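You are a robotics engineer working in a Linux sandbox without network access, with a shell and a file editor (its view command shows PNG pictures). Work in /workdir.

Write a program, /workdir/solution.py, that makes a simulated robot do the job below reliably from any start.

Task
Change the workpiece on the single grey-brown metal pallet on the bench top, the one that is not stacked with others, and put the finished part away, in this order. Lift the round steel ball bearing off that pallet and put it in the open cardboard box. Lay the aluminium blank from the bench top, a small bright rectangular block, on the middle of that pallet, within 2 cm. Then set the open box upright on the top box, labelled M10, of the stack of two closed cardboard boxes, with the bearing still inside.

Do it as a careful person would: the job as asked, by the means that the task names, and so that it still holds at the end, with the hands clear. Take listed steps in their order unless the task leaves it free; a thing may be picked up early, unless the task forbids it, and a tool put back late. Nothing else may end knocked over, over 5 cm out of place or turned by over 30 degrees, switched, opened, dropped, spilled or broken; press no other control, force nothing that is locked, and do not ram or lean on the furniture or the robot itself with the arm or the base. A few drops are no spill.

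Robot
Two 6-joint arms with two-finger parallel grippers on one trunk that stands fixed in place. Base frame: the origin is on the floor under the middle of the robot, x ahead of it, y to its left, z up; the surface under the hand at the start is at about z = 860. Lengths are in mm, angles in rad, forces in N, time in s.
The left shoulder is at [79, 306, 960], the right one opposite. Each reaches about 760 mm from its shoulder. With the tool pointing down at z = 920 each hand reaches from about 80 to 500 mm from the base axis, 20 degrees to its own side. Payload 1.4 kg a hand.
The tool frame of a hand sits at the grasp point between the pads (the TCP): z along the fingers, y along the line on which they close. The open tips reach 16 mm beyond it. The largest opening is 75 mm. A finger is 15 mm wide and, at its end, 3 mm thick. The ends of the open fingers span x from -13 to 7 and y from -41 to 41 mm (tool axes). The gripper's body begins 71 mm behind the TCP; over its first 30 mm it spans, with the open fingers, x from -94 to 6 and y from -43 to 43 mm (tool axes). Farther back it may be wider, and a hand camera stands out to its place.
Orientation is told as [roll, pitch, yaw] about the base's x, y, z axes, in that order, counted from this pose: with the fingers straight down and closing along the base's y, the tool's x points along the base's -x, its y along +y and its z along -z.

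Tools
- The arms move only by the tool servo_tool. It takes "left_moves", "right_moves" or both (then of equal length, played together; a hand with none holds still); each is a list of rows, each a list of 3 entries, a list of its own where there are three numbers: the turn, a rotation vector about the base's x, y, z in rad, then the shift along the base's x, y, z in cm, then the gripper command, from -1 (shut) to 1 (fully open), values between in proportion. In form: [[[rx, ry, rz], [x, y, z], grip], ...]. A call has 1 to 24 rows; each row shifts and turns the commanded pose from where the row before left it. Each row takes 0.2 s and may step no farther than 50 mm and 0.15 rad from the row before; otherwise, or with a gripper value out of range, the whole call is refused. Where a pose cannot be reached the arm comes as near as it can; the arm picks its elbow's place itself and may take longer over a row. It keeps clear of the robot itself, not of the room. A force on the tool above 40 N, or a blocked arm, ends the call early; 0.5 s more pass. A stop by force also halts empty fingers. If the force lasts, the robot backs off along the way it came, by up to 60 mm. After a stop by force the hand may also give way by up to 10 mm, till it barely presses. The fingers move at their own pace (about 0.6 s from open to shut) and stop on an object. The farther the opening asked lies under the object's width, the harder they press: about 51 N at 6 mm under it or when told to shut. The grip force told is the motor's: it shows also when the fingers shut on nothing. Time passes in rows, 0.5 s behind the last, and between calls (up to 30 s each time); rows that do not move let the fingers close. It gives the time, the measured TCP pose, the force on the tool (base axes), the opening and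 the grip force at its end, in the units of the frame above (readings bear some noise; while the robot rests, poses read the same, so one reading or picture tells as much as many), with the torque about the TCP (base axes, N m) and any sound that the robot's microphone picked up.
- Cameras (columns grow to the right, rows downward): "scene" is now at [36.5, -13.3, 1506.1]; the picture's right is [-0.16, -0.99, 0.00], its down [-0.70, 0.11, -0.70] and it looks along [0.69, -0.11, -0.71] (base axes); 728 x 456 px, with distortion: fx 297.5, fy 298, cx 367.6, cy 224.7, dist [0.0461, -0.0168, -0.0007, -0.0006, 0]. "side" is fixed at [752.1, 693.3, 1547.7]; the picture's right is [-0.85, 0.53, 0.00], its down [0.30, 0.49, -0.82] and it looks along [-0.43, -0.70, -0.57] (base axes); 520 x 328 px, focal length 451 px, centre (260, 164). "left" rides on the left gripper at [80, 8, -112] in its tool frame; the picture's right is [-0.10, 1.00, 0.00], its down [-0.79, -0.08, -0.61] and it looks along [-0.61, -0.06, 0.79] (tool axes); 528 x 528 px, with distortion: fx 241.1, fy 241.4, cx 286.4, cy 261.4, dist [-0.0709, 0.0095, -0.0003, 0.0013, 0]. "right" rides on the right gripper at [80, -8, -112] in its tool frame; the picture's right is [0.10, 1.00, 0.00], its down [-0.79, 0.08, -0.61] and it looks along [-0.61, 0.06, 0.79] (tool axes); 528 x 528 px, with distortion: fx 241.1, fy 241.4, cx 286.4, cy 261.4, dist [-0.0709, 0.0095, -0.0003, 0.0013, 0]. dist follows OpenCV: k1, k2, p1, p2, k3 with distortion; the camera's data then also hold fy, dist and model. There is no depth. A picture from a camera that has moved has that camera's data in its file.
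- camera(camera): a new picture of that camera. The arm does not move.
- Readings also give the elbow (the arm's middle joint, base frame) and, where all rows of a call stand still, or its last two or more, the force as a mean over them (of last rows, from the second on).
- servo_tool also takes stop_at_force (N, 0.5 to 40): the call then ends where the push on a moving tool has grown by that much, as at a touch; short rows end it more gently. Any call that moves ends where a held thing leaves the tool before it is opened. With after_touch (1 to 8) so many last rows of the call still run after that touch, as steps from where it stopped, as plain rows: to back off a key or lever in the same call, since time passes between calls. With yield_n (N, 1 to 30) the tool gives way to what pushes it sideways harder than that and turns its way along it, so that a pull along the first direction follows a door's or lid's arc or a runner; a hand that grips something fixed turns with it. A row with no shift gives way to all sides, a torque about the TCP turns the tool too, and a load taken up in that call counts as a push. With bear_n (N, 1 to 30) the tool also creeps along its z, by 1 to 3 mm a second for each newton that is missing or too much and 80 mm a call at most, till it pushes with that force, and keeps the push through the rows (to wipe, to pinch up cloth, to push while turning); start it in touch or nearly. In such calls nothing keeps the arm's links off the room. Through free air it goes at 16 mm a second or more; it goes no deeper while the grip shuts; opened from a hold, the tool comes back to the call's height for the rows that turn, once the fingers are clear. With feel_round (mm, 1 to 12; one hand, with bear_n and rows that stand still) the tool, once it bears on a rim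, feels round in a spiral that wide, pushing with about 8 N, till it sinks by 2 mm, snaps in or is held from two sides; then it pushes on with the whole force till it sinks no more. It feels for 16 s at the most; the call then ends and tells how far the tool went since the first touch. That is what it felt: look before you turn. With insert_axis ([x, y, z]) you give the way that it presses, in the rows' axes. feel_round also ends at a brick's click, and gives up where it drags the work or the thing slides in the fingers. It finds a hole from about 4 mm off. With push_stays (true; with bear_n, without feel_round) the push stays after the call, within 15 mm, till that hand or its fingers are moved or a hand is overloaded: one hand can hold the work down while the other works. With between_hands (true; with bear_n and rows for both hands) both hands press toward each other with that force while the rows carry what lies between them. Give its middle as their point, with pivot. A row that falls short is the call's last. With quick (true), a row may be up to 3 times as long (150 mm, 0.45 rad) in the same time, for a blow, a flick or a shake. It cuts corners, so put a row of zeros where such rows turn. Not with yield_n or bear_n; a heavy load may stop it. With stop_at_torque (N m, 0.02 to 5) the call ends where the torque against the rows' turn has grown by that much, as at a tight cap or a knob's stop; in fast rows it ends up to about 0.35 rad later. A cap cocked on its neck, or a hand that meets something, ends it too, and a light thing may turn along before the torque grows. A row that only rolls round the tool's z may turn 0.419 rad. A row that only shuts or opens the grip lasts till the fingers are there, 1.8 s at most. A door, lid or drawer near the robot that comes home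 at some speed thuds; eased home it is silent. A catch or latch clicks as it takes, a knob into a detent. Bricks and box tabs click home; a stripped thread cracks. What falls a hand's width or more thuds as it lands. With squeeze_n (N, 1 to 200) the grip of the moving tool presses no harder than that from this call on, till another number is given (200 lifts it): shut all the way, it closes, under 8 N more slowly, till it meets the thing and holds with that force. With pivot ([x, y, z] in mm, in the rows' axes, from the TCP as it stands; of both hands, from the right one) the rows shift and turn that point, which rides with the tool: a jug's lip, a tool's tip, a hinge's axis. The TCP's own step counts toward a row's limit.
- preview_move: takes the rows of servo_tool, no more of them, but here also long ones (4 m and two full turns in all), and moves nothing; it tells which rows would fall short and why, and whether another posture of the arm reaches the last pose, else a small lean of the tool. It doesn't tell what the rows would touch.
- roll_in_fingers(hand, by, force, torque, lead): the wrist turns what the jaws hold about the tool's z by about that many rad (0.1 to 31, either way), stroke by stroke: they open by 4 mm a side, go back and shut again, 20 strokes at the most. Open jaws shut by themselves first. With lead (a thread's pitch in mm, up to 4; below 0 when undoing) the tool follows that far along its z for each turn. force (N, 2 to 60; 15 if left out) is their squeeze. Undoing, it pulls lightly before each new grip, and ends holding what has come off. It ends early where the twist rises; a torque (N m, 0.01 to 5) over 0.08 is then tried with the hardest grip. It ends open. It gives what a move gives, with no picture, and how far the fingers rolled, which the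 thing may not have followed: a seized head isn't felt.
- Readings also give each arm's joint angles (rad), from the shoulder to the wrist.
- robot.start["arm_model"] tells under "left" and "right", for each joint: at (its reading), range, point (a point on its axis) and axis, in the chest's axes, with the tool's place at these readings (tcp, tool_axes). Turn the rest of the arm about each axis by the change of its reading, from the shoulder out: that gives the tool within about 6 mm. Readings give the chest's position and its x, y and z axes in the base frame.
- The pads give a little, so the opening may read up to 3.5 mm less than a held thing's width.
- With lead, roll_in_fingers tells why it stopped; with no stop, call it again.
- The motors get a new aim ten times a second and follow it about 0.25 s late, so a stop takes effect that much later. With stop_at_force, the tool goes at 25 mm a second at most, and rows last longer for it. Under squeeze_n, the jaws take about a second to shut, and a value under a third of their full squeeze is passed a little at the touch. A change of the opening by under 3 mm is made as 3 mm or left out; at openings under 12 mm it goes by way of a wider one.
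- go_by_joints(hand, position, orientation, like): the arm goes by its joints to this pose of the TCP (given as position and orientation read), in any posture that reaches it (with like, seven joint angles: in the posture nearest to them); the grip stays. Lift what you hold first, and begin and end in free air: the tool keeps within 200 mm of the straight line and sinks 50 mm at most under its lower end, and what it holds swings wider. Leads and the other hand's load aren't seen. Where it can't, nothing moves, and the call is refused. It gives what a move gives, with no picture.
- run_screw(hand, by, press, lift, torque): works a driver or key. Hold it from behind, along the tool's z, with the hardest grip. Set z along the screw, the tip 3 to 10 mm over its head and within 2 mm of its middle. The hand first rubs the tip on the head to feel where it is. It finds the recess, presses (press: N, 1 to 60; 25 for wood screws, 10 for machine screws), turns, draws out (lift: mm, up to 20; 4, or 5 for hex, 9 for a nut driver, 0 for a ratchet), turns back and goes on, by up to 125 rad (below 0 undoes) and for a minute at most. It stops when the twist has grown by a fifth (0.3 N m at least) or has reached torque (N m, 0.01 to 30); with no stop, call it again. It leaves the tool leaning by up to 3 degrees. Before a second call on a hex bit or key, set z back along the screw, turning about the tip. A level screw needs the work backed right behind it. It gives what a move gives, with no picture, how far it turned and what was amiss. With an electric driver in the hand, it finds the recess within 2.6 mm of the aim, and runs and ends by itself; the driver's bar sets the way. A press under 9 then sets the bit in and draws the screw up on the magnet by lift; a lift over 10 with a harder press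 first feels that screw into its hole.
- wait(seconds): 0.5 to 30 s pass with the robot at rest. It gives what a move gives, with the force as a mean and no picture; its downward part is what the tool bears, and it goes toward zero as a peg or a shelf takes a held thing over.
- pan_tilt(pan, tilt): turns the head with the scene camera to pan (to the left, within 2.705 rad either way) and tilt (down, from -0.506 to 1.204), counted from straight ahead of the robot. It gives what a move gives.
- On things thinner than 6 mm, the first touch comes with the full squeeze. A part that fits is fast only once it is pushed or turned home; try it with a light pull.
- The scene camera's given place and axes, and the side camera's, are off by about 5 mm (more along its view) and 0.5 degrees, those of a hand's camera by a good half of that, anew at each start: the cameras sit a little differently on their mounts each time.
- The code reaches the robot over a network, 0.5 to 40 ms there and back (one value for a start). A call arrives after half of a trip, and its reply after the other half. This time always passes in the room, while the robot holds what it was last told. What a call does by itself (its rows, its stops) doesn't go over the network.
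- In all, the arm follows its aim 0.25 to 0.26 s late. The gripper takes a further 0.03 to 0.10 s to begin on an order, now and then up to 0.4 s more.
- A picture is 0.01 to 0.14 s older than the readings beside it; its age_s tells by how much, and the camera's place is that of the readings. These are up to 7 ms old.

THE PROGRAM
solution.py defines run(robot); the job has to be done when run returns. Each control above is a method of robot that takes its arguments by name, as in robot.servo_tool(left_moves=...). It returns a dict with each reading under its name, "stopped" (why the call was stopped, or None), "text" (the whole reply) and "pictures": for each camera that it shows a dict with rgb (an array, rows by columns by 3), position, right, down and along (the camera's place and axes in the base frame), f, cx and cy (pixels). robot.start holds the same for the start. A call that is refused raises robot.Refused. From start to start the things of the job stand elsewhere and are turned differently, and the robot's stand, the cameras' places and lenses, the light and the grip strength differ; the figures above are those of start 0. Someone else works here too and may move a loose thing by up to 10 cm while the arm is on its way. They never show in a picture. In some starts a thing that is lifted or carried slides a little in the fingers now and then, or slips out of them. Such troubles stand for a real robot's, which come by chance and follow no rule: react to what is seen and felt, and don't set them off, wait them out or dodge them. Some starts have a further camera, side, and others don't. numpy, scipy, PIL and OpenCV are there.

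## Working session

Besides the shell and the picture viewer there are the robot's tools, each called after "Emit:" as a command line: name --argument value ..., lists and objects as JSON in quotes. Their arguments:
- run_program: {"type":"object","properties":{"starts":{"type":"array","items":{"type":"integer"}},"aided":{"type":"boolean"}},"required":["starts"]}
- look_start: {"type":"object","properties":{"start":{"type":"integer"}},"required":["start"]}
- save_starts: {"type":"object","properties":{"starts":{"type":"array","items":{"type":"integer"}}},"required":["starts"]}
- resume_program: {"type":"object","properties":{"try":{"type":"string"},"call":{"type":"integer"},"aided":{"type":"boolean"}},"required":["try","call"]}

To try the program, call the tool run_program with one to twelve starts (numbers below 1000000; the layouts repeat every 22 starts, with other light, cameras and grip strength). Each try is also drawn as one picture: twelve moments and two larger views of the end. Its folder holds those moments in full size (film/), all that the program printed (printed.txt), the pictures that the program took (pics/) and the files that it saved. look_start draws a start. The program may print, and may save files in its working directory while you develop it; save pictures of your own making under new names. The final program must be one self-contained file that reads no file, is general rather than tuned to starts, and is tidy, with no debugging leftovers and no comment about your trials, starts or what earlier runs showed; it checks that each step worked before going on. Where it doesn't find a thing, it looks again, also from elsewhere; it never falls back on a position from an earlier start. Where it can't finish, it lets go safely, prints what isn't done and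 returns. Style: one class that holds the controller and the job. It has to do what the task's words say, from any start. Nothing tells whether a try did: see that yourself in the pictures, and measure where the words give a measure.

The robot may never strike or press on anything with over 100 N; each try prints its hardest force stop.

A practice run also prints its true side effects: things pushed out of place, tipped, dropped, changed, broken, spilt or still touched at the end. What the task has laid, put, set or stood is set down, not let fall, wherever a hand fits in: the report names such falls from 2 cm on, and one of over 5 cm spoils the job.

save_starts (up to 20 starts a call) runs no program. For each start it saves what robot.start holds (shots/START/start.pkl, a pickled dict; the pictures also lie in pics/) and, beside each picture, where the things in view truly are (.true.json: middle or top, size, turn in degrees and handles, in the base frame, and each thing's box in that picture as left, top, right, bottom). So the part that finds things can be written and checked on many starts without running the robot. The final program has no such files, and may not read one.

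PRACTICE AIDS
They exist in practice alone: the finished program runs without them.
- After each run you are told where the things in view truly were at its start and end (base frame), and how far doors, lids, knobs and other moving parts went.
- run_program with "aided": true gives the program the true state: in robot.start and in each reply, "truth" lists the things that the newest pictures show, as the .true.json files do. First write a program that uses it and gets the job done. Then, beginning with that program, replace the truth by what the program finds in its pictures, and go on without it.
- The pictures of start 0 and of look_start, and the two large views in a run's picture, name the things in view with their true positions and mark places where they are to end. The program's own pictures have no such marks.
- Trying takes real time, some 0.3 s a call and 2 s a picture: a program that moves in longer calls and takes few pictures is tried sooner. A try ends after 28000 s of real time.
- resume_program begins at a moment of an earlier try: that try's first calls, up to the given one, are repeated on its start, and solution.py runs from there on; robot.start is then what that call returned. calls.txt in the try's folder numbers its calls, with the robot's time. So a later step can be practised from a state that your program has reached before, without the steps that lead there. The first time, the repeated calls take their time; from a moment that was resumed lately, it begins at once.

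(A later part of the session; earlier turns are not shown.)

```bash
cd /workdir/dev && cat p4_look.py
```

```text
    # ------------------------------------------------------------------ looking

    def support_of(self, name, frame=None):
        """What a thing rests on, by its known pose or by this one; None if on nothing."""
        frame = self.things.get(name) if frame is None else frame
        if frame is None:
            return None
        for support, height in self.resting_heights(name).items():
            if abs(foot_of(name, frame) - height) < 8:
                if support not in self.things:
                    return support
                local = inward(self.things[support], frame[None, :3, 3])[0]
                if np.all(np.abs(local[:2]) < np.array(SIZES[support][:2]) / 2):
                    return support
        return None

    def resting_heights(self, name):
        """What a thing may rest on, with the height of its foot there."""
        if name == "top box":
            return {"stack": BENCH + SIZES["lower box"][2]}
        supports = {"bearing": ("box", "pallet"), "blank": ("box", "pallet"), "box": ("top box",)}.get(name, ())
        heights = {support: self.things[support][2, 3] + (WALL if support == "box" else SIZES[support][2])
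                   for support in supports if support in self.things}
        return {**heights, "bench": BENCH}

    def confirm(self, view):
        """Fit the known things to a picture; the names of those that it shows where they were expected."""
        eye = self.camera_pose(view)
        names = [name for name in self.things if len(self.visible_edges(view, eye, self.things, [name])[0]) > 4]
        while names:
            found = self.fit(view, names)
            if not found:
                break
            poor = [name for name in names if found.share[name] < GOOD_FIT]
            if not poor:
                self.accept(found)
                return {name for name in names if found.length[name] > 30}
            worst = min(found.share[name] for name in poor)
            names = [name for name in names if name not in poor or found.share[name] > worst + 0.15]
        return set()

    def search(self, view, name, attitudes, area, others):
        """Scored poses of a thing in these attitudes, on whatever it may rest and clear of others, the best first."""
        found = []
        for support, foot in self.resting_heights(name).items():
            region = (self.things[support][:2, 3], (300, 300)) if support in self.things and name != "box" else area
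            for axes in attitudes:
                rest = pose((0, 0, foot - foot_of(name, pose(axes=axes))), axes)
                for score, frame in self.candidates(view, name, rest, region, others):
                    body = outward(frame, BODIES[name])
                    free = all(distance_to(other, place, body).min() > -9 for other, place in others.items())
                    distance = min(np.linalg.norm(frame[:3, 3] - arm_base(hand)) for hand in SIDES)
                    inside = np.all(np.abs(frame[:2, 3] - area[0]) <= np.divide(area[1], 2))
                    if free and inside and distance < FARTHEST and self.support_of(name, frame) == support:
                        found.append((score, frame))
        return sorted(found, key=lambda entry: -entry[0])[:12]

    def adopt(self, view, name, found):
        """Take a thing to be at the one of the scored poses that fits best; if none fits, nothing changes."""
        things, covariance = dict(self.things), self.covariance.copy()
        best, best_fit, best_worth = None, None, LEAST_WORTH[name]
        for score, frame in found:
            if score + 1 > best_worth:
                self.suppose(name, frame)
                fit = self.fit(view, [name])
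                share, length = (CLOSE_FIT, PLAIN_VIEW) if self.tipped(name) else (GOOD_FIT, 0)
                if fit and fit.length[name] > length and fit.share[name] > max(share, best_worth - score):
                    best, best_fit, best_worth = frame, fit, score + fit.share[name]
        self.things, self.covariance = things, covariance
        if best is not None:
            contents = self.contents() if name == "box" else {}
            self.suppose(name, best)
            self.accept(best_fit)
            for inside, place in contents.items():
                self.suppose(inside, self.things["box"] @ place)
        return best is not None

    def find(self, view, name, seen):
        """Search a picture for a thing; a hand's camera also searches for a fallen part tipped."""
        others = {other: self.things[other] for other in seen}
        found = self.search(view, name, [np.eye(3)], WORK_AREA, others)
        if name in self.fallen and view.camera in SIDES:
            place = self.things.get(name, self.fallen[name])[:2, 3]
            found += self.search(view, name, TIPPED_AXES[name], (place, FALL_AREAS[name]), others)
        return self.adopt(view, name, found)

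    def tipped(self, name):
        return name in self.things and tilt_of(self.things[name]) > TIPPED

    def contents(self):
        """The things in the open box, with their poses in it."""
        return {name: np.linalg.inv(self.things["box"]) @ frame
                for name, frame in self.things.items() if self.support_of(name) == "box"}

    def find_lower_box(self, view):
        """The lower box lies under the top box, turned as the picture shows best."""
        def merit(frame):
            self.suppose("lower box", frame, 4.0, 8 * DEG)
            found = self.fit(view, ["lower box"])
            return found.merit if found else -np.inf
        under = raised(self.things["top box"], -SIZES["lower box"][2])
        turned = under @ pose((0, 0, 0), turn(2, np.arange(0, 180, 15) * DEG))
        self.suppose("lower box", max(turned, key=merit), 4.0, 8 * DEG)
        self.confirm(view)

    def allow_slide(self, view, hand):
        """Take the held thing to have slid only where that suits the picture clearly better."""
        covariance = self.covariance.copy()
        firm = self.fit(view, [self.held[hand].name])
        self.slacken(hand, SLIDE)
        loose = self.fit(view, [self.held[hand].name])
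        if firm and (not loose or loose.merit < firm.merit + CLEAR_GAIN):
            self.covariance = covariance

    def look(self, camera, *wanted):
        """Refine what is known from a new picture and search it for wanted things; the names of all seen."""
        view = self.view = self.take_view(camera)
        carried = {held.name: hand for hand, held in self.held.items() if held}
        for name in self.without(self.things, *carried):
            self.loosen(name, np.multiply(RESTLESS, 1 if name in wanted else 0.3))
        for hand in carried.values():
            self.allow_slide(view, hand)
        seen = self.confirm(view)
        for name in wanted:
            if name not in seen and name not in carried and self.find(view, name, seen):
                seen |= {name} | self.confirm(view)
        for name, hand in carried.items():
            if name in seen:
                self.held[hand].grip = np.linalg.inv(self.true_pose(hand)) @ self.things[name]
            else:
                self.carry_along(hand)
        return seen

    def survey(self):
        """Find all things anew with the head, and look from elsewhere for what is missing; True if all are found."""
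        for name, frame in list(self.things.items()):
            self.suppose(name, frame, 5.0, 2 * DEG)
        missing = [name for name in SIZES if name != "lower box" and not self.tipped(name)]
        for number, (pan, tilt) in enumerate(HEAD_VIEWS):
            self.readings.update(self.robot.pan_tilt(pan=pan, tilt=tilt))
            missing = self.still_missing("scene", missing)
            if "top box" in self.things and "lower box" not in self.things:
                self.find_lower_box(self.view)
            if not number:
                self.chart_bench(self.view)
            if not missing:
                return True
        for hand in ("right", "left"):
            for tool in self.viewpoints(hand, missing):
                self.travel(hand, tool)
                missing = self.still_missing(hand, missing)
                if not missing:
                    break
            self.park(hand)
            if not missing:
                return True
        self.things = self.without(self.things, *missing)
        print("Cannot find the " + " or the ".join(missing))
        return False

    def viewpoints(self, hand, missing):
        """Tool poses for looks at where a part fell, over the bench, into the open box and behind it."""
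        def around(spot):
            for swing, slant in ((0, 25), (-55, 45), (45, 45)):
                yield self.plan_peer(hand, np.r_[spot[:2], BENCH], swing * SIDES[hand] * DEG, slant * DEG)

        for name in set(missing) & set(self.fallen):
            yield from around(self.fallen[name][:3, 3])
        yield LOOKOUTS[hand]
        if "box" in self.things:
            yield self.plan_peer(hand, raised(self.things["box"], SIZES["box"][2])[:3, 3], 0.0, 0.0)
            if "pallet" in self.things:
                yield from around((self.things["box"] + self.things["pallet"])[:3, 3] / 2)

    def still_missing(self, camera, names):
        """Look for these things; those that are neither seen nor known to be hidden by the open box."""
        seen = self.look(camera, *names)
        for name in set(self.contents()) & set(names) - seen:
            if self.in_plain_view(self.view, name, PLAIN_VIEW / 2):
                del self.things[name]
        return [name for name in names
                if name not in seen and self.support_of(name) != "box" and name != self.support_of("box")]

    def chart_bench(self, view):
        """Note for each place how far it is from the bench's edge and from clutter; stains and shadows don't count."""
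        top = self.top_view(view, BENCH, WORK_AREA, 4.0)
        slope = np.hypot(*(cv2.Sobel(top.light, cv2.CV_32F, dx, 1 - dx) for dx in (0, 1))) / 8 / top.scale
        known = self.hidden(top.points.reshape(-1, 3) + (0, 0, 1), self.camera_pose(view), self.things)
        from_known = ndimage.distance_transform_edt(~known.reshape(slope.shape)) * top.scale
        odd = (slope > 0.012) | (np.abs(top.warmth - self.bench_tone(view)[1]) > 0.3) | ~top.shown
        patches, count = ndimage.label(odd & (from_known > 12), np.ones((3, 3)))
        clutter = (np.bincount(patches.ravel()) > 30) & (ndimage.maximum(from_known, patches, range(count + 1)) > 55)
        patches, _ = ndimage.label((patches == 0) | ~clutter[patches])
        top.margin = ndimage.distance_transform_edt(patches == np.bincount(patches[patches > 0]).argmax()) * top.scale
        self.chart = top

    def bench_margin(self, points):
        """How far points lie inside the bare bench top."""
        cells = np.round((points[..., :2] - self.chart.points[0, 0, :2]) / self.chart.scale).astype(int)
        cells = np.clip(cells, 0, np.array(self.chart.margin.shape) - 1)
        return self.chart.margin[cells[..., 0], cells[..., 1]]

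    def gauge(self, hand):
        """Learn the errors of an arm and its camera from a look over the bench from high up."""
        for part in ("joints", "drift", "mount"):
            self.forget(f"{hand} {part}", FIRST_SPREAD[part])
        self.travel(hand, LOOKOUTS[hand])
        if not any(len(self.look(hand)) > 2 for _ in range(3)):
            raise RuntimeError(f"the {hand} hand's camera doesn't make out the things")
        self.gauged.add(hand)

    # ------------------------------------------------------------------ moving

    def servo(self, hand, steps):
        """Play steps, each a shift and a turn, with the grip as it was last set."""
        grip = 2 * self.opening[hand] / FULL_OPENING - 1
        for first in range(0, len(steps), 24):
            part = np.array(steps[first:first + 24])
            rows = [[step[3:].tolist(), (step[:3] / 10).tolist(), grip] for step in part]
            self.readings.update(self.robot.servo_tool(**{hand + "_moves": rows}))
            travelled = np.linalg.norm(part * (1, 1, 1, 150, 150, 150), axis=1).sum()
            self.loosen(hand + " drift", np.multiply(DRIFT, np.sqrt(0.03 + travelled / 200)))
            if self.held[hand]:
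                self.carry_along(hand)
            trouble = self.readings["stopped"]
            if not trouble and self.held[hand] and not self.holds(hand):
                trouble = "its fingers are empty"
            if trouble:
                # The opening tells what is still held only once the fingers have come to rest.
                self.readings.update(self.robot.wait(seconds=1.0))
                raise RuntimeError(f"the {hand} hand was stopped: {trouble}")

    def move(self, hand, way, pace):
        """Take the tool through these poses, by at most pace mm to a row."""
        reads = [self.read_pose(hand)] + [self.reading_for(hand, tool) for tool in way]
        steps = []
        for start, end in zip(reads, reads[1:]):
            step = difference(start, end)
            count = int(max(np.linalg.norm(step[:3]), 300 * np.linalg.norm(step[3:])) / pace) + 1
            steps += [step / count] * count
        self.servo(hand, steps)

    def settle(self, hand, target, tolerance=2.0):
        """Make up for what the soft joints leave undone."""
        for number in range(4):
            miss = difference(self.true_pose(hand), target)
            off = max(np.linalg.norm(miss[:3]), 90 * np.linalg.norm(miss[3:]))
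            if off < tolerance or number == 3:
                break
            self.move(hand, [target], SLOW)
        if off > 14:
            raise RuntimeError(f"the {hand} hand stays {off:.0f} mm off its aim")

    def reach(self, hand, target, tolerance=2.0):
        self.move(hand, [target], SLOW)
        self.settle(hand, target, tolerance)

    def travel(self, hand, goal):
        self.move(hand, self.route(hand, goal), STEADY if self.held[hand] else BRISK)
        self.settle(hand, goal, 6.0)

    def set_opening(self, hand, opening):
        """Open or shut the fingers; where something keeps them from opening, they ease off it."""
        before, self.opening[hand] = self.width(hand), min(opening, FULL_OPENING)
        self.servo(hand, [np.zeros(6)])
        if self.width(hand) < self.opening[hand] - 6:
            self.opening[hand] = min(before + 5, FULL_OPENING)
            self.servo(hand, [np.zeros(6)])
            raise RuntimeError(f"the {hand} hand's fingers don't open")

    def width(self, hand):
        return self.readings[hand + "_gripper_width"]

    def withdraw(self, hand):
        """Leave the work by the way that was noted on going in."""
        way, self.way_out[hand] = self.way_out[hand], []
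        if way:
            self.move(hand, way, SLOW)
            self.settle(hand, way[-1], 7.0)

    def park(self, hand):
        self.withdraw(hand)
        if np.linalg.norm(difference(self.read_pose(hand), PARKS[hand])[:3]) > 40:
            self.move(hand, self.route(hand, PARKS[hand]), BRISK)

    def lower_till_rest(self, hand, expected, deepest):
        """Sink in small steps till the tool no longer follows; above the expected height, make sure of it."""
        heights = [self.true_pose(hand)[2, 3]]
        while heights[-1] > deepest:
            self.servo(hand, [np.array([0, 0, -3.0, 0, 0, 0])])
            heights.append(self.true_pose(hand)[2, 3])
            steps = 2 if heights[-1] < expected + 5 else 4
            if len(heights) > steps and heights[-1 - steps] - heights[-1] < 1.1 * steps:
                return True
        return False
```

Emit:
run_program --starts '[4000,4001,4002,4003,4004,4005,4006,4007,4008,4009,4010]' --aided false

```text
start 4000: the program ran to its end; ended at 231 s after 154 calls; force stops 0; side effects: none; picture: runs/033_start4000/film.png
truly, at the start (base frame, mm): ball bearing middle [520.0, -270.0, 899.0], turned 0.0 degrees; packing box middle [584.0, 21.0, 900.0], turned -20.0 degrees; aluminium blank middle [400.0, -82.0, 870.0], turned 84.0 degrees; pallet middle [511.0, -270.0, 876.0], turned 0.0 degrees; stud box middle [530.0, 270.0, 965.0], turned 0.0 degrees; stud box middle [530.0, 270.0, 895.0], turned 90.0 degrees; left bench drawer middle [533.0, 503.0, 711.0], slid to 0.0 (shut 0.0, open 380.0); dowel pin middle [670.0, -305.0, 895.0], turned 0.0 degrees; dowel pin middle [670.0, -350.0, 895.0], turned 0.0 degrees; dowel block middle [670.0, -350.0, 875.0], turned -90.0 degrees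; middle bench drawer middle [533.0, -50.0, 711.0], slid to 0.0 (shut 0.0, open 380.0); dowel pin middle [700.0, -250.0, 887.0], turned 0.0 degrees; right bench drawer middle [533.0, -603.0, 711.0], slid to 0.0 (shut 0.0, open 380.0)
truly, at the end (base frame, mm): ball bearing middle [529.0, 271.0, 1011.0], turned 90.0 degrees; packing box middle [531.0, 273.0, 1040.0], turned 0.0 degrees; aluminium blank middle [523.0, -270.0, 902.0], turned 94.0 degrees; pallet middle [511.0, -270.0, 876.0], turned 0.0 degrees; stud box middle [530.0, 270.0, 965.0], turned 0.0 degrees; stud box middle [530.0, 270.0, 895.0], turned 90.0 degrees
truly, parts that move: left bench drawer slides from 0 (shut) to 380 (open) mm: 0 at the start, 0 to 0 on the way, 0 at the end; middle bench drawer slides from 0 (shut) to 380 (open) mm: 0 at the start, 0 to 0 on the way, 0 at the end; right bench drawer slides from 0 (shut) to 380 (open) mm: 0 at the start, 0 to 0 on the way, 0 at the end; heater switch turns from 0 (shut) to 90 (open) degrees: 0 at the start, 0 to 0 on the way, 0 at the end; cell stop button slides from 0 (shut) to 6 (open) mm: 0 at the start, 0 to 0 on the way, 0 at the end; bench scale tare button slides from 0 (shut) to 2 (open) mm: -0 at the start, -0 to -0 on the way, -0 at the end; gauge lifting handle slides from 0 (shut) to 42 (open) mm: -0 at the start, -0 to -0 on the way, -0 at the end
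The job is done.

start 4001: the program ran to its end; ended at 241 s after 159 calls; force stops 0; side effects: none; picture: runs/033_start4001/film.png
truly, at the start (base frame, mm): ball bearing middle [470.0, -320.0, 899.0], turned 0.0 degrees; packing box middle [539.0, -44.0, 900.0], turned -139.0 degrees; aluminium blank middle [348.0, -92.0, 870.0], turned -82.0 degrees; pallet middle [461.0, -320.0, 876.0], turned 0.0 degrees; stud box middle [480.0, 220.0, 965.0], turned 0.0 degrees; left bench drawer middle [483.0, 453.0, 711.0], slid to 0.0 (shut 0.0, open 380.0); stud box middle [480.0, 220.0, 895.0], turned 90.0 degrees; sanding block middle [630.0, 580.0, 875.0], turned -80.0 degrees; dowel pin middle [620.0, -355.0, 895.0], turned 0.0 degrees; middle bench drawer middle [483.0, -100.0, 711.0], slid to 0.0 (shut 0.0, open 380.0); dowel pin middle [620.0, -400.0, 895.0], turned 0.0 degrees; dowel block middle [620.0, -400.0, 875.0], turned -90.0 degrees; dowel pin middle [650.0, -300.0, 887.0], turned 0.0 degrees; steel plate middle [655.0, 720.0, 870.0], turned 0.0 degrees; marker start button middle [782.0, 530.0, 900.0], slid to -0.0 (shut 0.0, open 4.0); right bench drawer middle [483.0, -653.0, 711.0], slid to 0.0 (shut 0.0, open 380.0)
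truly, at the end (base frame, mm): ball bearing middle [480.0, 221.0, 1011.0], turned 80.0 degrees; packing box middle [480.0, 222.0, 1040.0], turned -180.0 degrees; aluminium blank middle [471.0, -320.0, 902.0], turned 175.0 degrees; pallet middle [461.0, -320.0, 876.0], turned 0.0 degrees; stud box middle [480.0, 220.0, 965.0], turned 0.0 degrees; stud box middle [480.0, 220.0, 895.0], turned 90.0 degrees
truly, parts that move: left bench drawer slides from 0 (shut) to 380 (open) mm: 0 at the start, 0 to 0 on the way, 0 at the end; middle bench drawer slides from 0 (shut) to 380 (open) mm: 0 at the start, 0 to 0 on the way, 0 at the end; marker start button slides from 0 (shut) to 4 (open) mm: -0 at the start, -0 to -0 on the way, -0 at the end; right bench drawer slides from 0 (shut) to 380 (open) mm: 0 at the start, 0 to 0 on the way, 0 at the end; heater switch turns from 0 (shut) to 90 (open) degrees: 0 at the start, 0 to 0 on the way, 0 at the end; cell stop button slides from 0 (shut) to 6 (open) mm: 0 at the start, 0 to 0 on the way, 0 at the end; reset button slides from 0 (shut) to 4 (open) mm: -0 at the start, -0 to -0 on the way, -0 at the end; gauge lifting handle slides from 0 (shut) to 42 (open) mm: -0 at the start, -0 to -0 on the way, -0 at the end
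The job is done.

start 4002: the program ran to its end; ended at 306 s after 212 calls; force stops 0; side effects: none; picture: runs/033_start4002/film.png
truly, at the start (base frame, mm): ball bearing middle [520.0, -270.0, 899.0], turned 0.0 degrees; packing box middle [659.0, 0.0, 900.0], turned 68.0 degrees; aluminium blank middle [395.0, -109.0, 870.0], turned 172.0 degrees; pallet middle [511.0, -270.0, 876.0], turned 0.0 degrees; stud box middle [530.0, 270.0, 965.0], turned 0.0 degrees; stud box middle [530.0, 270.0, 895.0], turned 90.0 degrees; left bench drawer middle [533.0, 503.0, 711.0], slid to 0.0 (shut 0.0, open 380.0); dowel pin middle [670.0, -305.0, 895.0], turned 0.0 degrees; dowel pin middle [670.0, -350.0, 895.0], turned 0.0 degrees; dowel block middle [670.0, -350.0, 875.0], turned -90.0 degrees; middle bench drawer middle [533.0, -50.0, 711.0], slid to 0.0 (shut 0.0, open 380.0); dowel pin middle [700.0, -250.0, 887.0], turned 0.0 degrees; right bench drawer middle [533.0, -603.0, 711.0], slid to 0.0 (shut 0.0, open 380.0)
truly, at the end (base frame, mm): ball bearing middle [527.0, 271.0, 1011.0], turned 97.0 degrees; packing box middle [529.0, 273.0, 1040.0], turned -180.0 degrees; aluminium blank middle [518.0, -269.0, 902.0], turned -177.0 degrees; pallet middle [511.0, -270.0, 876.0], turned 0.0 degrees; stud box middle [530.0, 270.0, 965.0], turned 0.0 degrees; stud box middle [530.0, 270.0, 895.0], turned 90.0 degrees
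truly, parts that move: left bench drawer slides from 0 (shut) to 380 (open) mm: 0 at the start, 0 to 0 on the way, 0 at the end; middle bench drawer slides from 0 (shut) to 380 (open) mm: 0 at the start, 0 to 0 on the way, 0 at the end; right bench drawer slides from 0 (shut) to 380 (open) mm: 0 at the start, 0 to 0 on the way, 0 at the end; heater switch turns from 0 (shut) to 90 (open) degrees: 0 at the start, 0 to 0 on the way, 0 at the end; cell stop button slides from 0 (shut) to 6 (open) mm: 0 at the start, 0 to 0 on the way, 0 at the end; gauge lifting handle slides from 0 (shut) to 42 (open) mm: -0 at the start, -0 to -0 on the way, -0 at the end
Setback: the right hand was stopped: stopped in row 7 (right hand): the held thing left the tool; the commanded pose is now the measured one
Setback: the right hand was stopped: stopped in row 6 (right hand): the held thing left the tool; the commanded pose is now the measured one
The job is done.

start 4003: the program ran to its end; ended at 300 s after 184 calls; force stops 0; side effects: none; picture: runs/033_start4003/film.png
truly, at the start (base frame, mm): ball bearing middle [470.0, -270.0, 899.0], turned 0.0 degrees; packing box middle [550.0, 59.0, 900.0], turned -2.0 degrees; aluminium blank middle [436.0, -121.0, 870.0], turned -63.0 degrees; pallet middle [461.0, -270.0, 876.0], turned 0.0 degrees; stud box middle [480.0, 270.0, 965.0], turned 0.0 degrees; dowel pin middle [620.0, -305.0, 895.0], turned 0.0 degrees; dowel pin middle [620.0, -350.0, 895.0], turned 0.0 degrees; dowel block middle [620.0, -350.0, 875.0], turned -90.0 degrees; stud box middle [480.0, 270.0, 895.0], turned 90.0 degrees; dowel pin middle [650.0, -250.0, 887.0], turned 0.0 degrees; middle bench drawer middle [483.0,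 -50.0, 711.0], slid to 0.0 (shut 0.0, open 380.0); right bench drawer middle [483.0, -603.0, 711.0], slid to 0.0 (shut 0.0, open 380.0); left bench drawer middle [483.0, 503.0, 711.0], slid to 0.0 (shut 0.0, open 380.0); job card middle [640.0, -580.0, 860.0], turned -90.0 degrees; oil pad tin middle [750.0, -340.0, 869.0], turned -90.0 degrees
truly, at the end (base frame, mm): ball bearing middle [482.0, 276.0, 1011.0], turned 141.0 degrees; packing box middle [481.0, 273.0, 1040.0], turned 1.0 degrees; aluminium blank middle [468.0, -270.0, 902.0], turned 4.0 degrees; pallet middle [461.0, -270.0, 876.0], turned 0.0 degrees; stud box middle [480.0, 270.0, 965.0], turned 0.0 degrees; stud box middle [480.0, 270.0, 895.0], turned 90.0 degrees
truly, parts that move: middle bench drawer slides from 0 (shut) to 380 (open) mm: 0 at the start, 0 to 0 on the way, 0 at the end; right bench drawer slides from 0 (shut) to 380 (open) mm: 0 at the start, 0 to 0 on the way, 0 at the end; left bench drawer slides from 0 (shut) to 380 (open) mm: 0 at the start, 0 to 0 on the way, 0 at the end; heater switch turns from 0 (shut) to 90 (open) degrees: 0 at the start, 0 to 0 on the way, 0 at the end; cell stop button slides from 0 (shut) to 6 (open) mm: 0 at the start, 0 to 0 on the way, 0 at the end; reset button slides from 0 (shut) to 4 (open) mm: -0 at the start, -0 to -0 on the way, -0 at the end; gauge lifting handle slides from 0 (shut) to 42 (open) mm: -0 at the start, -0 to -0 on the way, -0 at the end
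Setback: the right hand was stopped: stopped in row 11 (right hand): the held thing left the tool; the commanded pose is now the measured one
The job is done.

start 4004: the program ran to its end; ended at 224 s after 141 calls; force stops 0; side effects: none; picture: runs/033_start4004/film.png
truly, at the start (base frame, mm): ball bearing middle [470.0, -320.0, 899.0], turned 0.0 degrees; packing box middle [544.0, -12.0, 900.0], turned -27.0 degrees; aluminium blank middle [365.0, -88.0, 870.0], turned -3.0 degrees; pallet middle [461.0, -320.0, 876.0], turned 0.0 degrees; stud box middle [480.0, 220.0, 965.0], turned 0.0 degrees; left bench drawer middle [483.0, 453.0, 711.0], slid to 0.0 (shut 0.0, open 380.0); stud box middle [480.0, 220.0, 895.0], turned 90.0 degrees; sanding block middle [630.0, 580.0, 875.0], turned -80.0 degrees; middle bench drawer middle [483.0, -100.0, 711.0], slid to 0.0 (shut 0.0, open 380.0); dowel pin middle [620.0, -355.0, 895.0], turned 0.0 degrees; dowel pin middle [620.0, -400.0, 895.0], turned 0.0 degrees; dowel block middle [620.0, -400.0, 875.0], turned -90.0 degrees; dowel pin middle [650.0, -300.0, 887.0], turned 0.0 degrees; steel plate middle [655.0, 720.0, 870.0], turned 0.0 degrees; marker start button middle [782.0, 530.0, 900.0], slid to -0.0 (shut 0.0, open 4.0); right bench drawer middle [483.0, -653.0, 711.0], slid to 0.0 (shut 0.0, open 380.0)
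truly, at the end (base frame, mm): ball bearing middle [477.0, 218.0, 1011.0], turned 82.0 degrees; packing box middle [479.0, 219.0, 1040.0], turned 1.0 degrees; aluminium blank middle [468.0, -322.0, 902.0], turned -4.0 degrees; pallet middle [461.0, -320.0, 876.0], turned 0.0 degrees; stud box middle [480.0, 220.0, 965.0], turned 0.0 degrees; stud box middle [480.0, 220.0, 895.0], turned 90.0 degrees
truly, parts that move: left bench drawer slides from 0 (shut) to 380 (open) mm: 0 at the start, 0 to 0 on the way, 0 at the end; middle bench drawer slides from 0 (shut) to 380 (open) mm: 0 at the start, 0 to 0 on the way, 0 at the end; marker start button slides from 0 (shut) to 4 (open) mm: -0 at the start, -0 to -0 on the way, -0 at the end; right bench drawer slides from 0 (shut) to 380 (open) mm: 0 at the start, 0 to 0 on the way, 0 at the end; bench scale tare button slides from 0 (shut) to 2 (open) mm: -0 at the start, -0 to -0 on the way, -0 at the end; heater switch turns from 0 (shut) to 90 (open) degrees: 0 at the start, 0 to 0 on the way, 0 at the end; cell stop button slides from 0 (shut) to 6 (open) mm: 0 at the start, 0 to 0 on the way, 0 at the end; gauge lifting handle slides from 0 (shut) to 42 (open) mm: -0 at the start, -0 to -0 on the way, -0 at the end
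Setback: the bearing isn't where it was
The job is done.

start 4005: the program ran to its end; ended at 245 s after 163 calls; force stops 0; side effects: none; picture: runs/033_start4005/film.png
truly, at the start (base frame, mm): ball bearing middle [520.0, -220.0, 899.0], turned 0.0 degrees; packing box middle [571.0, 32.0, 900.0], turned -19.0 degrees; aluminium blank middle [391.0, 69.0, 870.0], turned 51.0 degrees; pallet middle [511.0, -220.0, 876.0], turned 0.0 degrees; stud box middle [530.0, 320.0, 965.0], turned 0.0 degrees; stud box middle [530.0, 320.0, 895.0], turned 90.0 degrees; dowel pin middle [670.0, -300.0, 895.0], turned 0.0 degrees; dowel block middle [670.0, -300.0, 875.0], turned -90.0 degrees; dowel pin middle [670.0, -255.0, 895.0], turned 0.0 degrees; right bench drawer middle [533.0, -553.0, 711.0], slid to 0.0 (shut 0.0, open 380.0); left bench drawer middle [533.0, 553.0, 711.0], slid to 0.0 (shut 0.0, open 380.0); dowel pin middle [700.0, -200.0, 887.0], turned 0.0 degrees; middle bench drawer middle [533.0, 0.0, 711.0], slid to 0.0 (shut 0.0, open 380.0); job card middle [690.0, -530.0, 860.0], turned -90.0 degrees
truly, at the end (base frame, mm): ball bearing middle [532.0, 320.0, 1011.0], turned 84.0 degrees; packing box middle [530.0, 322.0, 1040.0], turned 0.0 degrees; aluminium blank middle [520.0, -222.0, 902.0], turned 8.0 degrees; pallet middle [511.0, -220.0, 876.0], turned 0.0 degrees; stud box middle [530.0, 320.0, 965.0], turned 0.0 degrees; stud box middle [530.0, 320.0, 895.0], turned 90.0 degrees
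truly, parts that move: right bench drawer slides from 0 (shut) to 380 (open) mm: 0 at the start, 0 to 0 on the way, 0 at the end; left bench drawer slides from 0 (shut) to 380 (open) mm: 0 at the start, 0 to 0 on the way, 0 at the end; middle bench drawer slides from 0 (shut) to 380 (open) mm: 0 at the start, 0 to 0 on the way, 0 at the end; heater switch turns from 0 (shut) to 90 (open) degrees: 0 at the start, 0 to 0 on the way, 0 at the end; gauge lifting handle slides from 0 (shut) to 42 (open) mm: -0 at the start, -0 to -0 on the way, -0 at the end
The job is done.

start 4006: the program ran to its end; ended at 284 s after 196 calls; force stops 0; side effects: none; picture: runs/033_start4006/film.png
truly, at the start (base frame, mm): ball bearing middle [520.0, -220.0, 899.0], turned 0.0 degrees; packing box middle [590.0, 64.0, 900.0], turned 98.0 degrees; aluminium blank middle [390.0, -43.0, 870.0], turned 43.0 degrees; pallet middle [511.0, -220.0, 876.0], turned 0.0 degrees; stud box middle [530.0, 320.0, 965.0], turned 0.0 degrees; stud box middle [530.0, 320.0, 895.0], turned 90.0 degrees; dowel pin middle [670.0, -300.0, 895.0], turned 0.0 degrees; dowel block middle [670.0, -300.0, 875.0], turned -90.0 degrees; dowel pin middle [670.0, -255.0, 895.0], turned 0.0 degrees; left bench drawer middle [533.0, 553.0, 711.0], slid to 0.0 (shut 0.0, open 380.0); right bench drawer middle [533.0, -553.0, 711.0], slid to 0.0 (shut 0.0, open 380.0); dowel pin middle [700.0, -200.0, 887.0], turned 0.0 degrees; middle bench drawer middle [533.0, 0.0, 711.0], slid to 0.0 (shut 0.0, open 380.0); job card middle [690.0, -530.0, 860.0], turned -90.0 degrees
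truly, at the end (base frame, mm): ball bearing middle [529.0, 318.0, 1011.0], turned 78.0 degrees; packing box middle [530.0, 322.0, 1040.0], turned 180.0 degrees; aluminium blank middle [516.0, -218.0, 902.0], turned 10.0 degrees; pallet middle [511.0, -220.0, 876.0], turned 0.0 degrees; stud box middle [530.0, 320.0, 965.0], turned 0.0 degrees; stud box middle [530.0, 320.0, 895.0], turned 90.0 degrees
truly, parts that move: left bench drawer slides from 0 (shut) to 380 (open) mm: 0 at the start, 0 to 0 on the way, 0 at the end; right bench drawer slides from 0 (shut) to 380 (open) mm: 0 at the start, 0 to 0 on the way, 0 at the end; middle bench drawer slides from 0 (shut) to 380 (open) mm: 0 at the start, 0 to 0 on the way, 0 at the end; heater switch turns from 0 (shut) to 90 (open) degrees: 0 at the start, 0 to 0 on the way, 0 at the end; gauge lifting handle slides from 0 (shut) to 42 (open) mm: -0 at the start, -0 to -0 on the way, -0 at the end
Setback: the right hand was stopped: stopped in row 2 (right hand): the held thing left the tool; the commanded pose is now the measured one
Setback: the right hand was stopped: stopped in row 6 (right hand): the held thing left the tool; the commanded pose is now the measured one
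The job is done.

start 4007: the program ran to its end; ended at 316 s after 209 calls; force stops 0; side effects: none; picture: runs/033_start4007/film.png
truly, at the start (base frame, mm): ball bearing middle [520.0, -270.0, 899.0], turned 0.0 degrees; packing box middle [578.0, 11.0, 900.0], turned 97.0 degrees; aluminium blank middle [406.0, -45.0, 870.0], turned -75.0 degrees; pallet middle [511.0, -270.0, 876.0], turned 0.0 degrees; stud box middle [530.0, 270.0, 965.0], turned 0.0 degrees; stud box middle [530.0, 270.0, 895.0], turned 90.0 degrees; left bench drawer middle [533.0, 503.0, 711.0], slid to 0.0 (shut 0.0, open 380.0); dowel pin middle [670.0, -305.0, 895.0], turned 0.0 degrees; dowel pin middle [670.0, -350.0, 895.0], turned 0.0 degrees; dowel block middle [670.0, -350.0, 875.0], turned -90.0 degrees; middle bench drawer middle [533.0, -50.0, 711.0], slid to 0.0 (shut 0.0, open 380.0); dowel pin middle [700.0, -250.0, 887.0], turned 0.0 degrees; right bench drawer middle [533.0, -603.0, 711.0], slid to 0.0 (shut 0.0, open 380.0)
truly, at the end (base frame, mm): ball bearing middle [530.0, 273.0, 1011.0], turned 102.0 degrees; packing box middle [532.0, 273.0, 1040.0], turned -180.0 degrees; aluminium blank middle [516.0, -270.0, 902.0], turned -88.0 degrees; pallet middle [511.0, -270.0, 876.0], turned 0.0 degrees; stud box middle [530.0, 270.0, 965.0], turned 0.0 degrees; stud box middle [530.0, 270.0, 895.0], turned 90.0 degrees
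truly, parts that move: left bench drawer slides from 0 (shut) to 380 (open) mm: 0 at the start, 0 to 0 on the way, 0 at the end; middle bench drawer slides from 0 (shut) to 380 (open) mm: 0 at the start, 0 to 0 on the way, 0 at the end; right bench drawer slides from 0 (shut) to 380 (open) mm: 0 at the start, 0 to 0 on the way, 0 at the end; heater switch turns from 0 (shut) to 90 (open) degrees: 0 at the start, 0 to 0 on the way, 0 at the end; gauge lifting handle slides from 0 (shut) to 42 (open) mm: -0 at the start, -0 to -0 on the way, -0 at the end; marker start button slides from 0 (shut) to 4 (open) mm: -0 at the start, -0 to -0 on the way, -0 at the end; marker guard door turns from 0 (shut) to 110 (open) degrees: 0 at the start, 0 to 0 on the way, 0 at the end
Setback: the right hand was stopped: stopped in row 6 (right hand): the held thing left the tool; the commanded pose is now the measured one
The job is done.

start 4008: the program ran to its end; ended at 235 s after 165 calls; force stops 0; side effects: none; picture: runs/033_start4008/film.png
truly, at the start (base frame, mm): ball bearing middle [570.0, -270.0, 899.0], turned 0.0 degrees; packing box middle [607.0, 11.0, 900.0], turned 96.0 degrees; aluminium blank middle [437.0, -64.0, 870.0], turned 137.0 degrees; pallet middle [561.0, -270.0, 876.0], turned 0.0 degrees; stud box middle [580.0, 270.0, 965.0], turned 0.0 degrees; stud box middle [580.0, 270.0, 895.0], turned 90.0 degrees; dowel pin middle [720.0, -305.0, 895.0], turned 0.0 degrees; dowel pin middle [720.0, -350.0, 895.0], turned 0.0 degrees; dowel block middle [720.0, -350.0, 875.0], turned -90.0 degrees; dowel pin middle [750.0, -250.0, 887.0], turned 0.0 degrees; middle bench drawer middle [583.0, -50.0, 711.0], slid to 0.0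 (shut 0.0, open 380.0); left bench drawer middle [583.0, 503.0, 711.0], slid to 0.0 (shut 0.0, open 380.0); right bench drawer middle [583.0, -603.0, 711.0], slid to 0.0 (shut 0.0, open 380.0); job card middle [740.0, -580.0, 860.0], turned -90.0 degrees
truly, at the end (base frame, mm): ball bearing middle [579.0, 269.0, 1011.0], turned 87.0 degrees; packing box middle [581.0, 272.0, 1040.0], turned -179.0 degrees; aluminium blank middle [571.0, -272.0, 902.0], turned 93.0 degrees; pallet middle [561.0, -270.0, 876.0], turned 0.0 degrees; stud box middle [580.0, 270.0, 965.0], turned 0.0 degrees
truly, parts that move: middle bench drawer slides from 0 (shut) to 380 (open) mm: 0 at the start, 0 to 0 on the way, 0 at the end; left bench drawer slides from 0 (shut) to 380 (open) mm: 0 at the start, 0 to 0 on the way, 0 at the end; right bench drawer slides from 0 (shut) to 380 (open) mm: 0 at the start, 0 to 0 on the way, 0 at the end; heater switch turns from 0 (shut) to 90 (open) degrees: 0 at the start, 0 to 0 on the way, 0 at the end; gauge lifting handle slides from 0 (shut) to 42 (open) mm: -0 at the start, -0 to -0 on the way, -0 at the end
The job is done.

start 4009: the program ran to its end; ended at 197 s after 123 calls; force stops 0; side effects: none; picture: runs/033_start4009/film.png
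truly, at the start (base frame, mm): ball bearing middle [470.0, -320.0, 899.0], turned 0.0 degrees; packing box middle [561.0, -24.0, 900.0], turned -60.0 degrees; aluminium blank middle [336.0, -161.0, 870.0], turned 124.0 degrees; pallet middle [461.0, -320.0, 876.0], turned 0.0 degrees; stud box middle [480.0, 220.0, 965.0], turned 0.0 degrees; left bench drawer middle [483.0, 453.0, 711.0], slid to 0.0 (shut 0.0, open 380.0); stud box middle [480.0, 220.0, 895.0], turned 90.0 degrees; sanding block middle [630.0, 580.0, 875.0], turned -80.0 degrees; middle bench drawer middle [483.0, -100.0, 711.0], slid to 0.0 (shut 0.0, open 380.0); dowel pin middle [620.0, -355.0, 895.0], turned 0.0 degrees; dowel pin middle [620.0, -400.0, 895.0], turned 0.0 degrees; dowel block middle [620.0, -400.0, 875.0], turned -90.0 degrees; dowel pin middle [650.0, -300.0, 887.0], turned 0.0 degrees; steel plate middle [655.0, 720.0, 870.0], turned 0.0 degrees; marker start button middle [782.0, 530.0, 900.0], slid to -0.0 (shut 0.0, open 4.0); right bench drawer middle [483.0, -653.0, 711.0], slid to 0.0 (shut 0.0, open 380.0)
truly, at the end (base frame, mm): ball bearing middle [474.0, 219.0, 1011.0], turned 86.0 degrees; packing box middle [476.0, 221.0, 1040.0], turned 1.0 degrees; aluminium blank middle [468.0, -320.0, 902.0], turned 177.0 degrees; pallet middle [461.0, -320.0, 876.0], turned 0.0 degrees; stud box middle [480.0, 220.0, 965.0], turned 0.0 degrees; stud box middle [480.0, 220.0, 895.0], turned 90.0 degrees
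truly, parts that move: left bench drawer slides from 0 (shut) to 380 (open) mm: 0 at the start, 0 to 0 on the way, 0 at the end; middle bench drawer slides from 0 (shut) to 380 (open) mm: 0 at the start, 0 to 0 on the way, 0 at the end; marker start button slides from 0 (shut) to 4 (open) mm: -0 at the start, -0 to -0 on the way, -0 at the end; right bench drawer slides from 0 (shut) to 380 (open) mm: 0 at the start, 0 to 0 on the way, 0 at the end; heater switch turns from 0 (shut) to 90 (open) degrees: 0 at the start, 0 to 0 on the way, 0 at the end; cell stop button slides from 0 (shut) to 6 (open) mm: 0 at the start, 0 to 0 on the way, 0 at the end; gauge lifting handle slides from 0 (shut) to 42 (open) mm: -0 at the start, -0 to -0 on the way, -0 at the end
The job is done.

start 4010: the program ran to its end; ended at 302 s after 191 calls; force stops 0; side effects: none; picture: runs/033_start4010/film.png
truly, at the start (base frame, mm): ball bearing middle [520.0, -270.0, 899.0], turned 0.0 degrees; packing box middle [624.0, 3.0, 900.0], turned 71.0 degrees; aluminium blank middle [456.0, -85.0, 870.0], turned -22.0 degrees; pallet middle [511.0, -270.0, 876.0], turned 0.0 degrees; stud box middle [530.0, 270.0, 965.0], turned 0.0 degrees; stud box middle [530.0, 270.0, 895.0], turned 90.0 degrees; left bench drawer middle [533.0, 503.0, 711.0], slid to 0.0 (shut 0.0, open 380.0); dowel pin middle [670.0, -305.0, 895.0], turned 0.0 degrees; dowel pin middle [670.0, -350.0, 895.0], turned 0.0 degrees; dowel block middle [670.0, -350.0, 875.0], turned -90.0 degrees; middle bench drawer middle [533.0, -50.0, 711.0], slid to 0.0 (shut 0.0, open 380.0); dowel pin middle [700.0, -250.0, 887.0], turned 0.0 degrees; right bench drawer middle [533.0, -603.0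, 711.0], slid to 0.0 (shut 0.0, open 380.0)
truly, at the end (base frame, mm): ball bearing middle [532.0, 296.0, 1011.0], turned 85.0 degrees; packing box middle [533.0, 270.0, 1040.0], turned 180.0 degrees; aluminium blank middle [520.0, -272.0, 902.0], turned -88.0 degrees; pallet middle [511.0, -270.0, 876.0], turned 0.0 degrees; stud box middle [530.0, 270.0, 965.0], turned 0.0 degrees; stud box middle [530.0, 270.0, 895.0], turned 90.0 degrees
truly, parts that move: left bench drawer slides from 0 (shut) to 380 (open) mm: 0 at the start, 0 to 0 on the way, 0 at the end; middle bench drawer slides from 0 (shut) to 380 (open) mm: 0 at the start, 0 to 0 on the way, 0 at the end; right bench drawer slides from 0 (shut) to 380 (open) mm: 0 at the start, 0 to 0 on the way, 0 at the end; heater switch turns from 0 (shut) to 90 (open) degrees: 0 at the start, 0 to 0 on the way, 0 at the end; cell stop button slides from 0 (shut) to 6 (open) mm: 0 at the start, 0 to 0 on the way, 0 at the end; reset button slides from 0 (shut) to 4 (open) mm: -0 at the start, -0 to -0 on the way, -0 at the end; bench scale tare button slides from 0 (shut) to 2 (open) mm: -0 at the start, -0 to -0 on the way, -0 at the end; gauge lifting handle slides from 0 (shut) to 42 (open) mm: -0 at the start, -0 to -0 on the way, -0 at the end
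Setback: the right hand doesn't see the bearing where it was
Setback: the right hand was stopped: stopped in row 6 (right hand): the held thing left the tool; the commanded pose is now the measured one
The job is done.
```

View /workdir/runs/033_start4002/film.png

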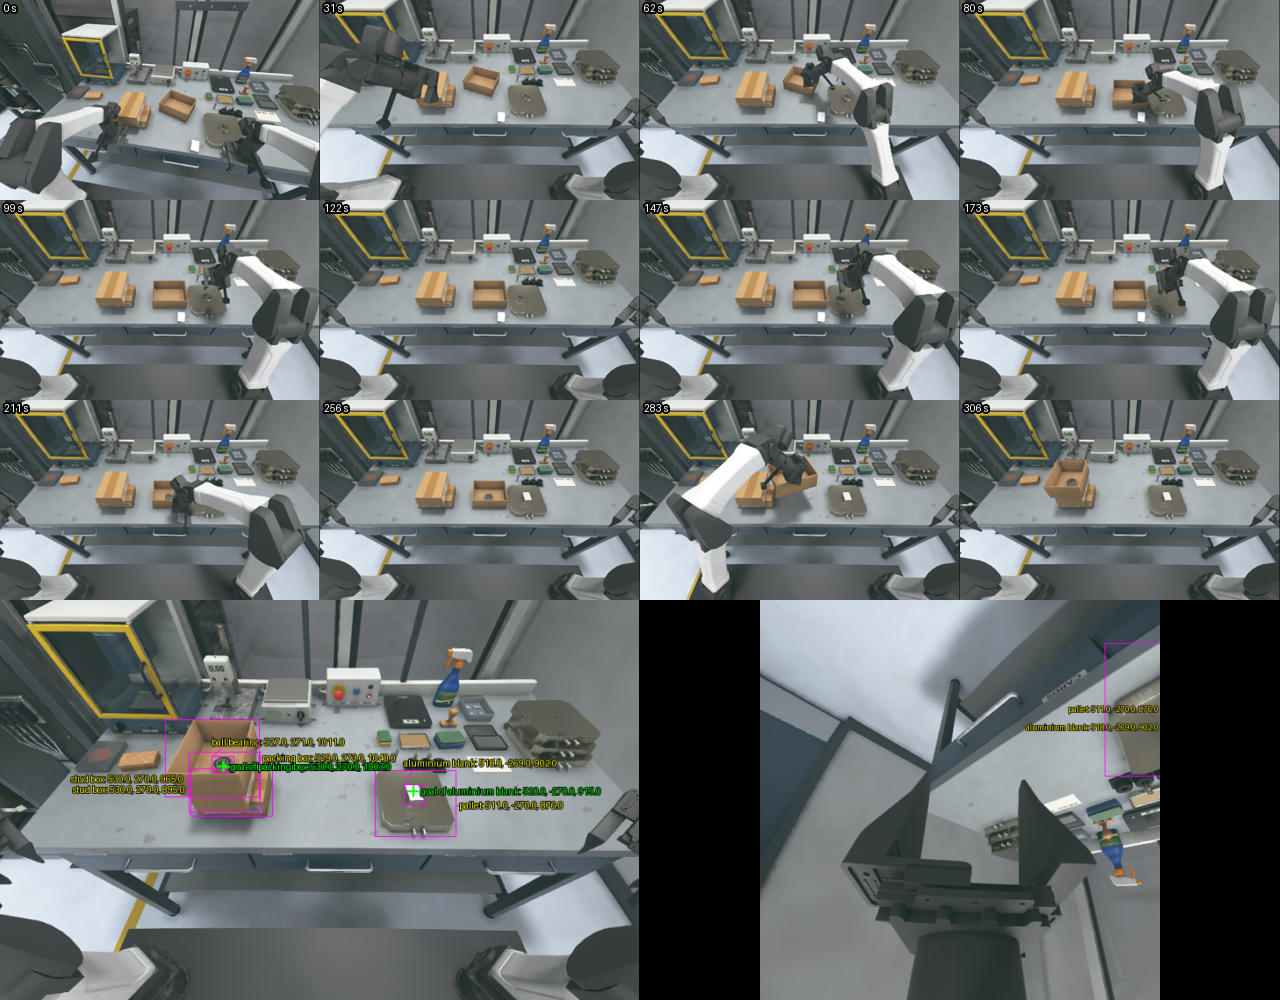

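```bash
cd /workdir && for s in 4002 4003 4006 4007 4010; do echo "== $s"; cat runs/033_start$s/printed.txt; grep -n -i -B2 -A1 "left the tool\|empty" runs/033_start$s/calls.txt | cut -c1-260 | head -20; done; head -5 runs/033_start4002/calls.txt
```

```text
== 4002
Setback: the right hand was stopped: stopped in row 7 (right hand): the held thing left the tool; the commanded pose is now the measured one
Setback: the right hand was stopped: stopped in row 6 (right hand): the held thing left the tool; the commanded pose is now the measured one
The job is done.
== 4003
Setback: the right hand was stopped: stopped in row 11 (right hand): the held thing left the tool; the commanded pose is now the measured one
The job is done.
== 4006
Setback: the right hand was stopped: stopped in row 2 (right hand): the held thing left the tool; the commanded pose is now the measured one
Setback: the right hand was stopped: stopped in row 6 (right hand): the held thing left the tool; the commanded pose is now the measured one
The job is done.
== 4007
Setback: the right hand was stopped: stopped in row 6 (right hand): the held thing left the tool; the commanded pose is now the measured one
The job is done.
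== 4010
Setback: the right hand doesn't see the bearing where it was
Setback: the right hand was stopped: stopped in row 6 (right hand): the held thing left the tool; the commanded pose is now the measured one
The job is done.
1 5.4 s servo_tool
2 7.9 s servo_tool
3 13.3 s servo_tool
4 15.8 s servo_tool
5 16.9 s pan_tilt
```

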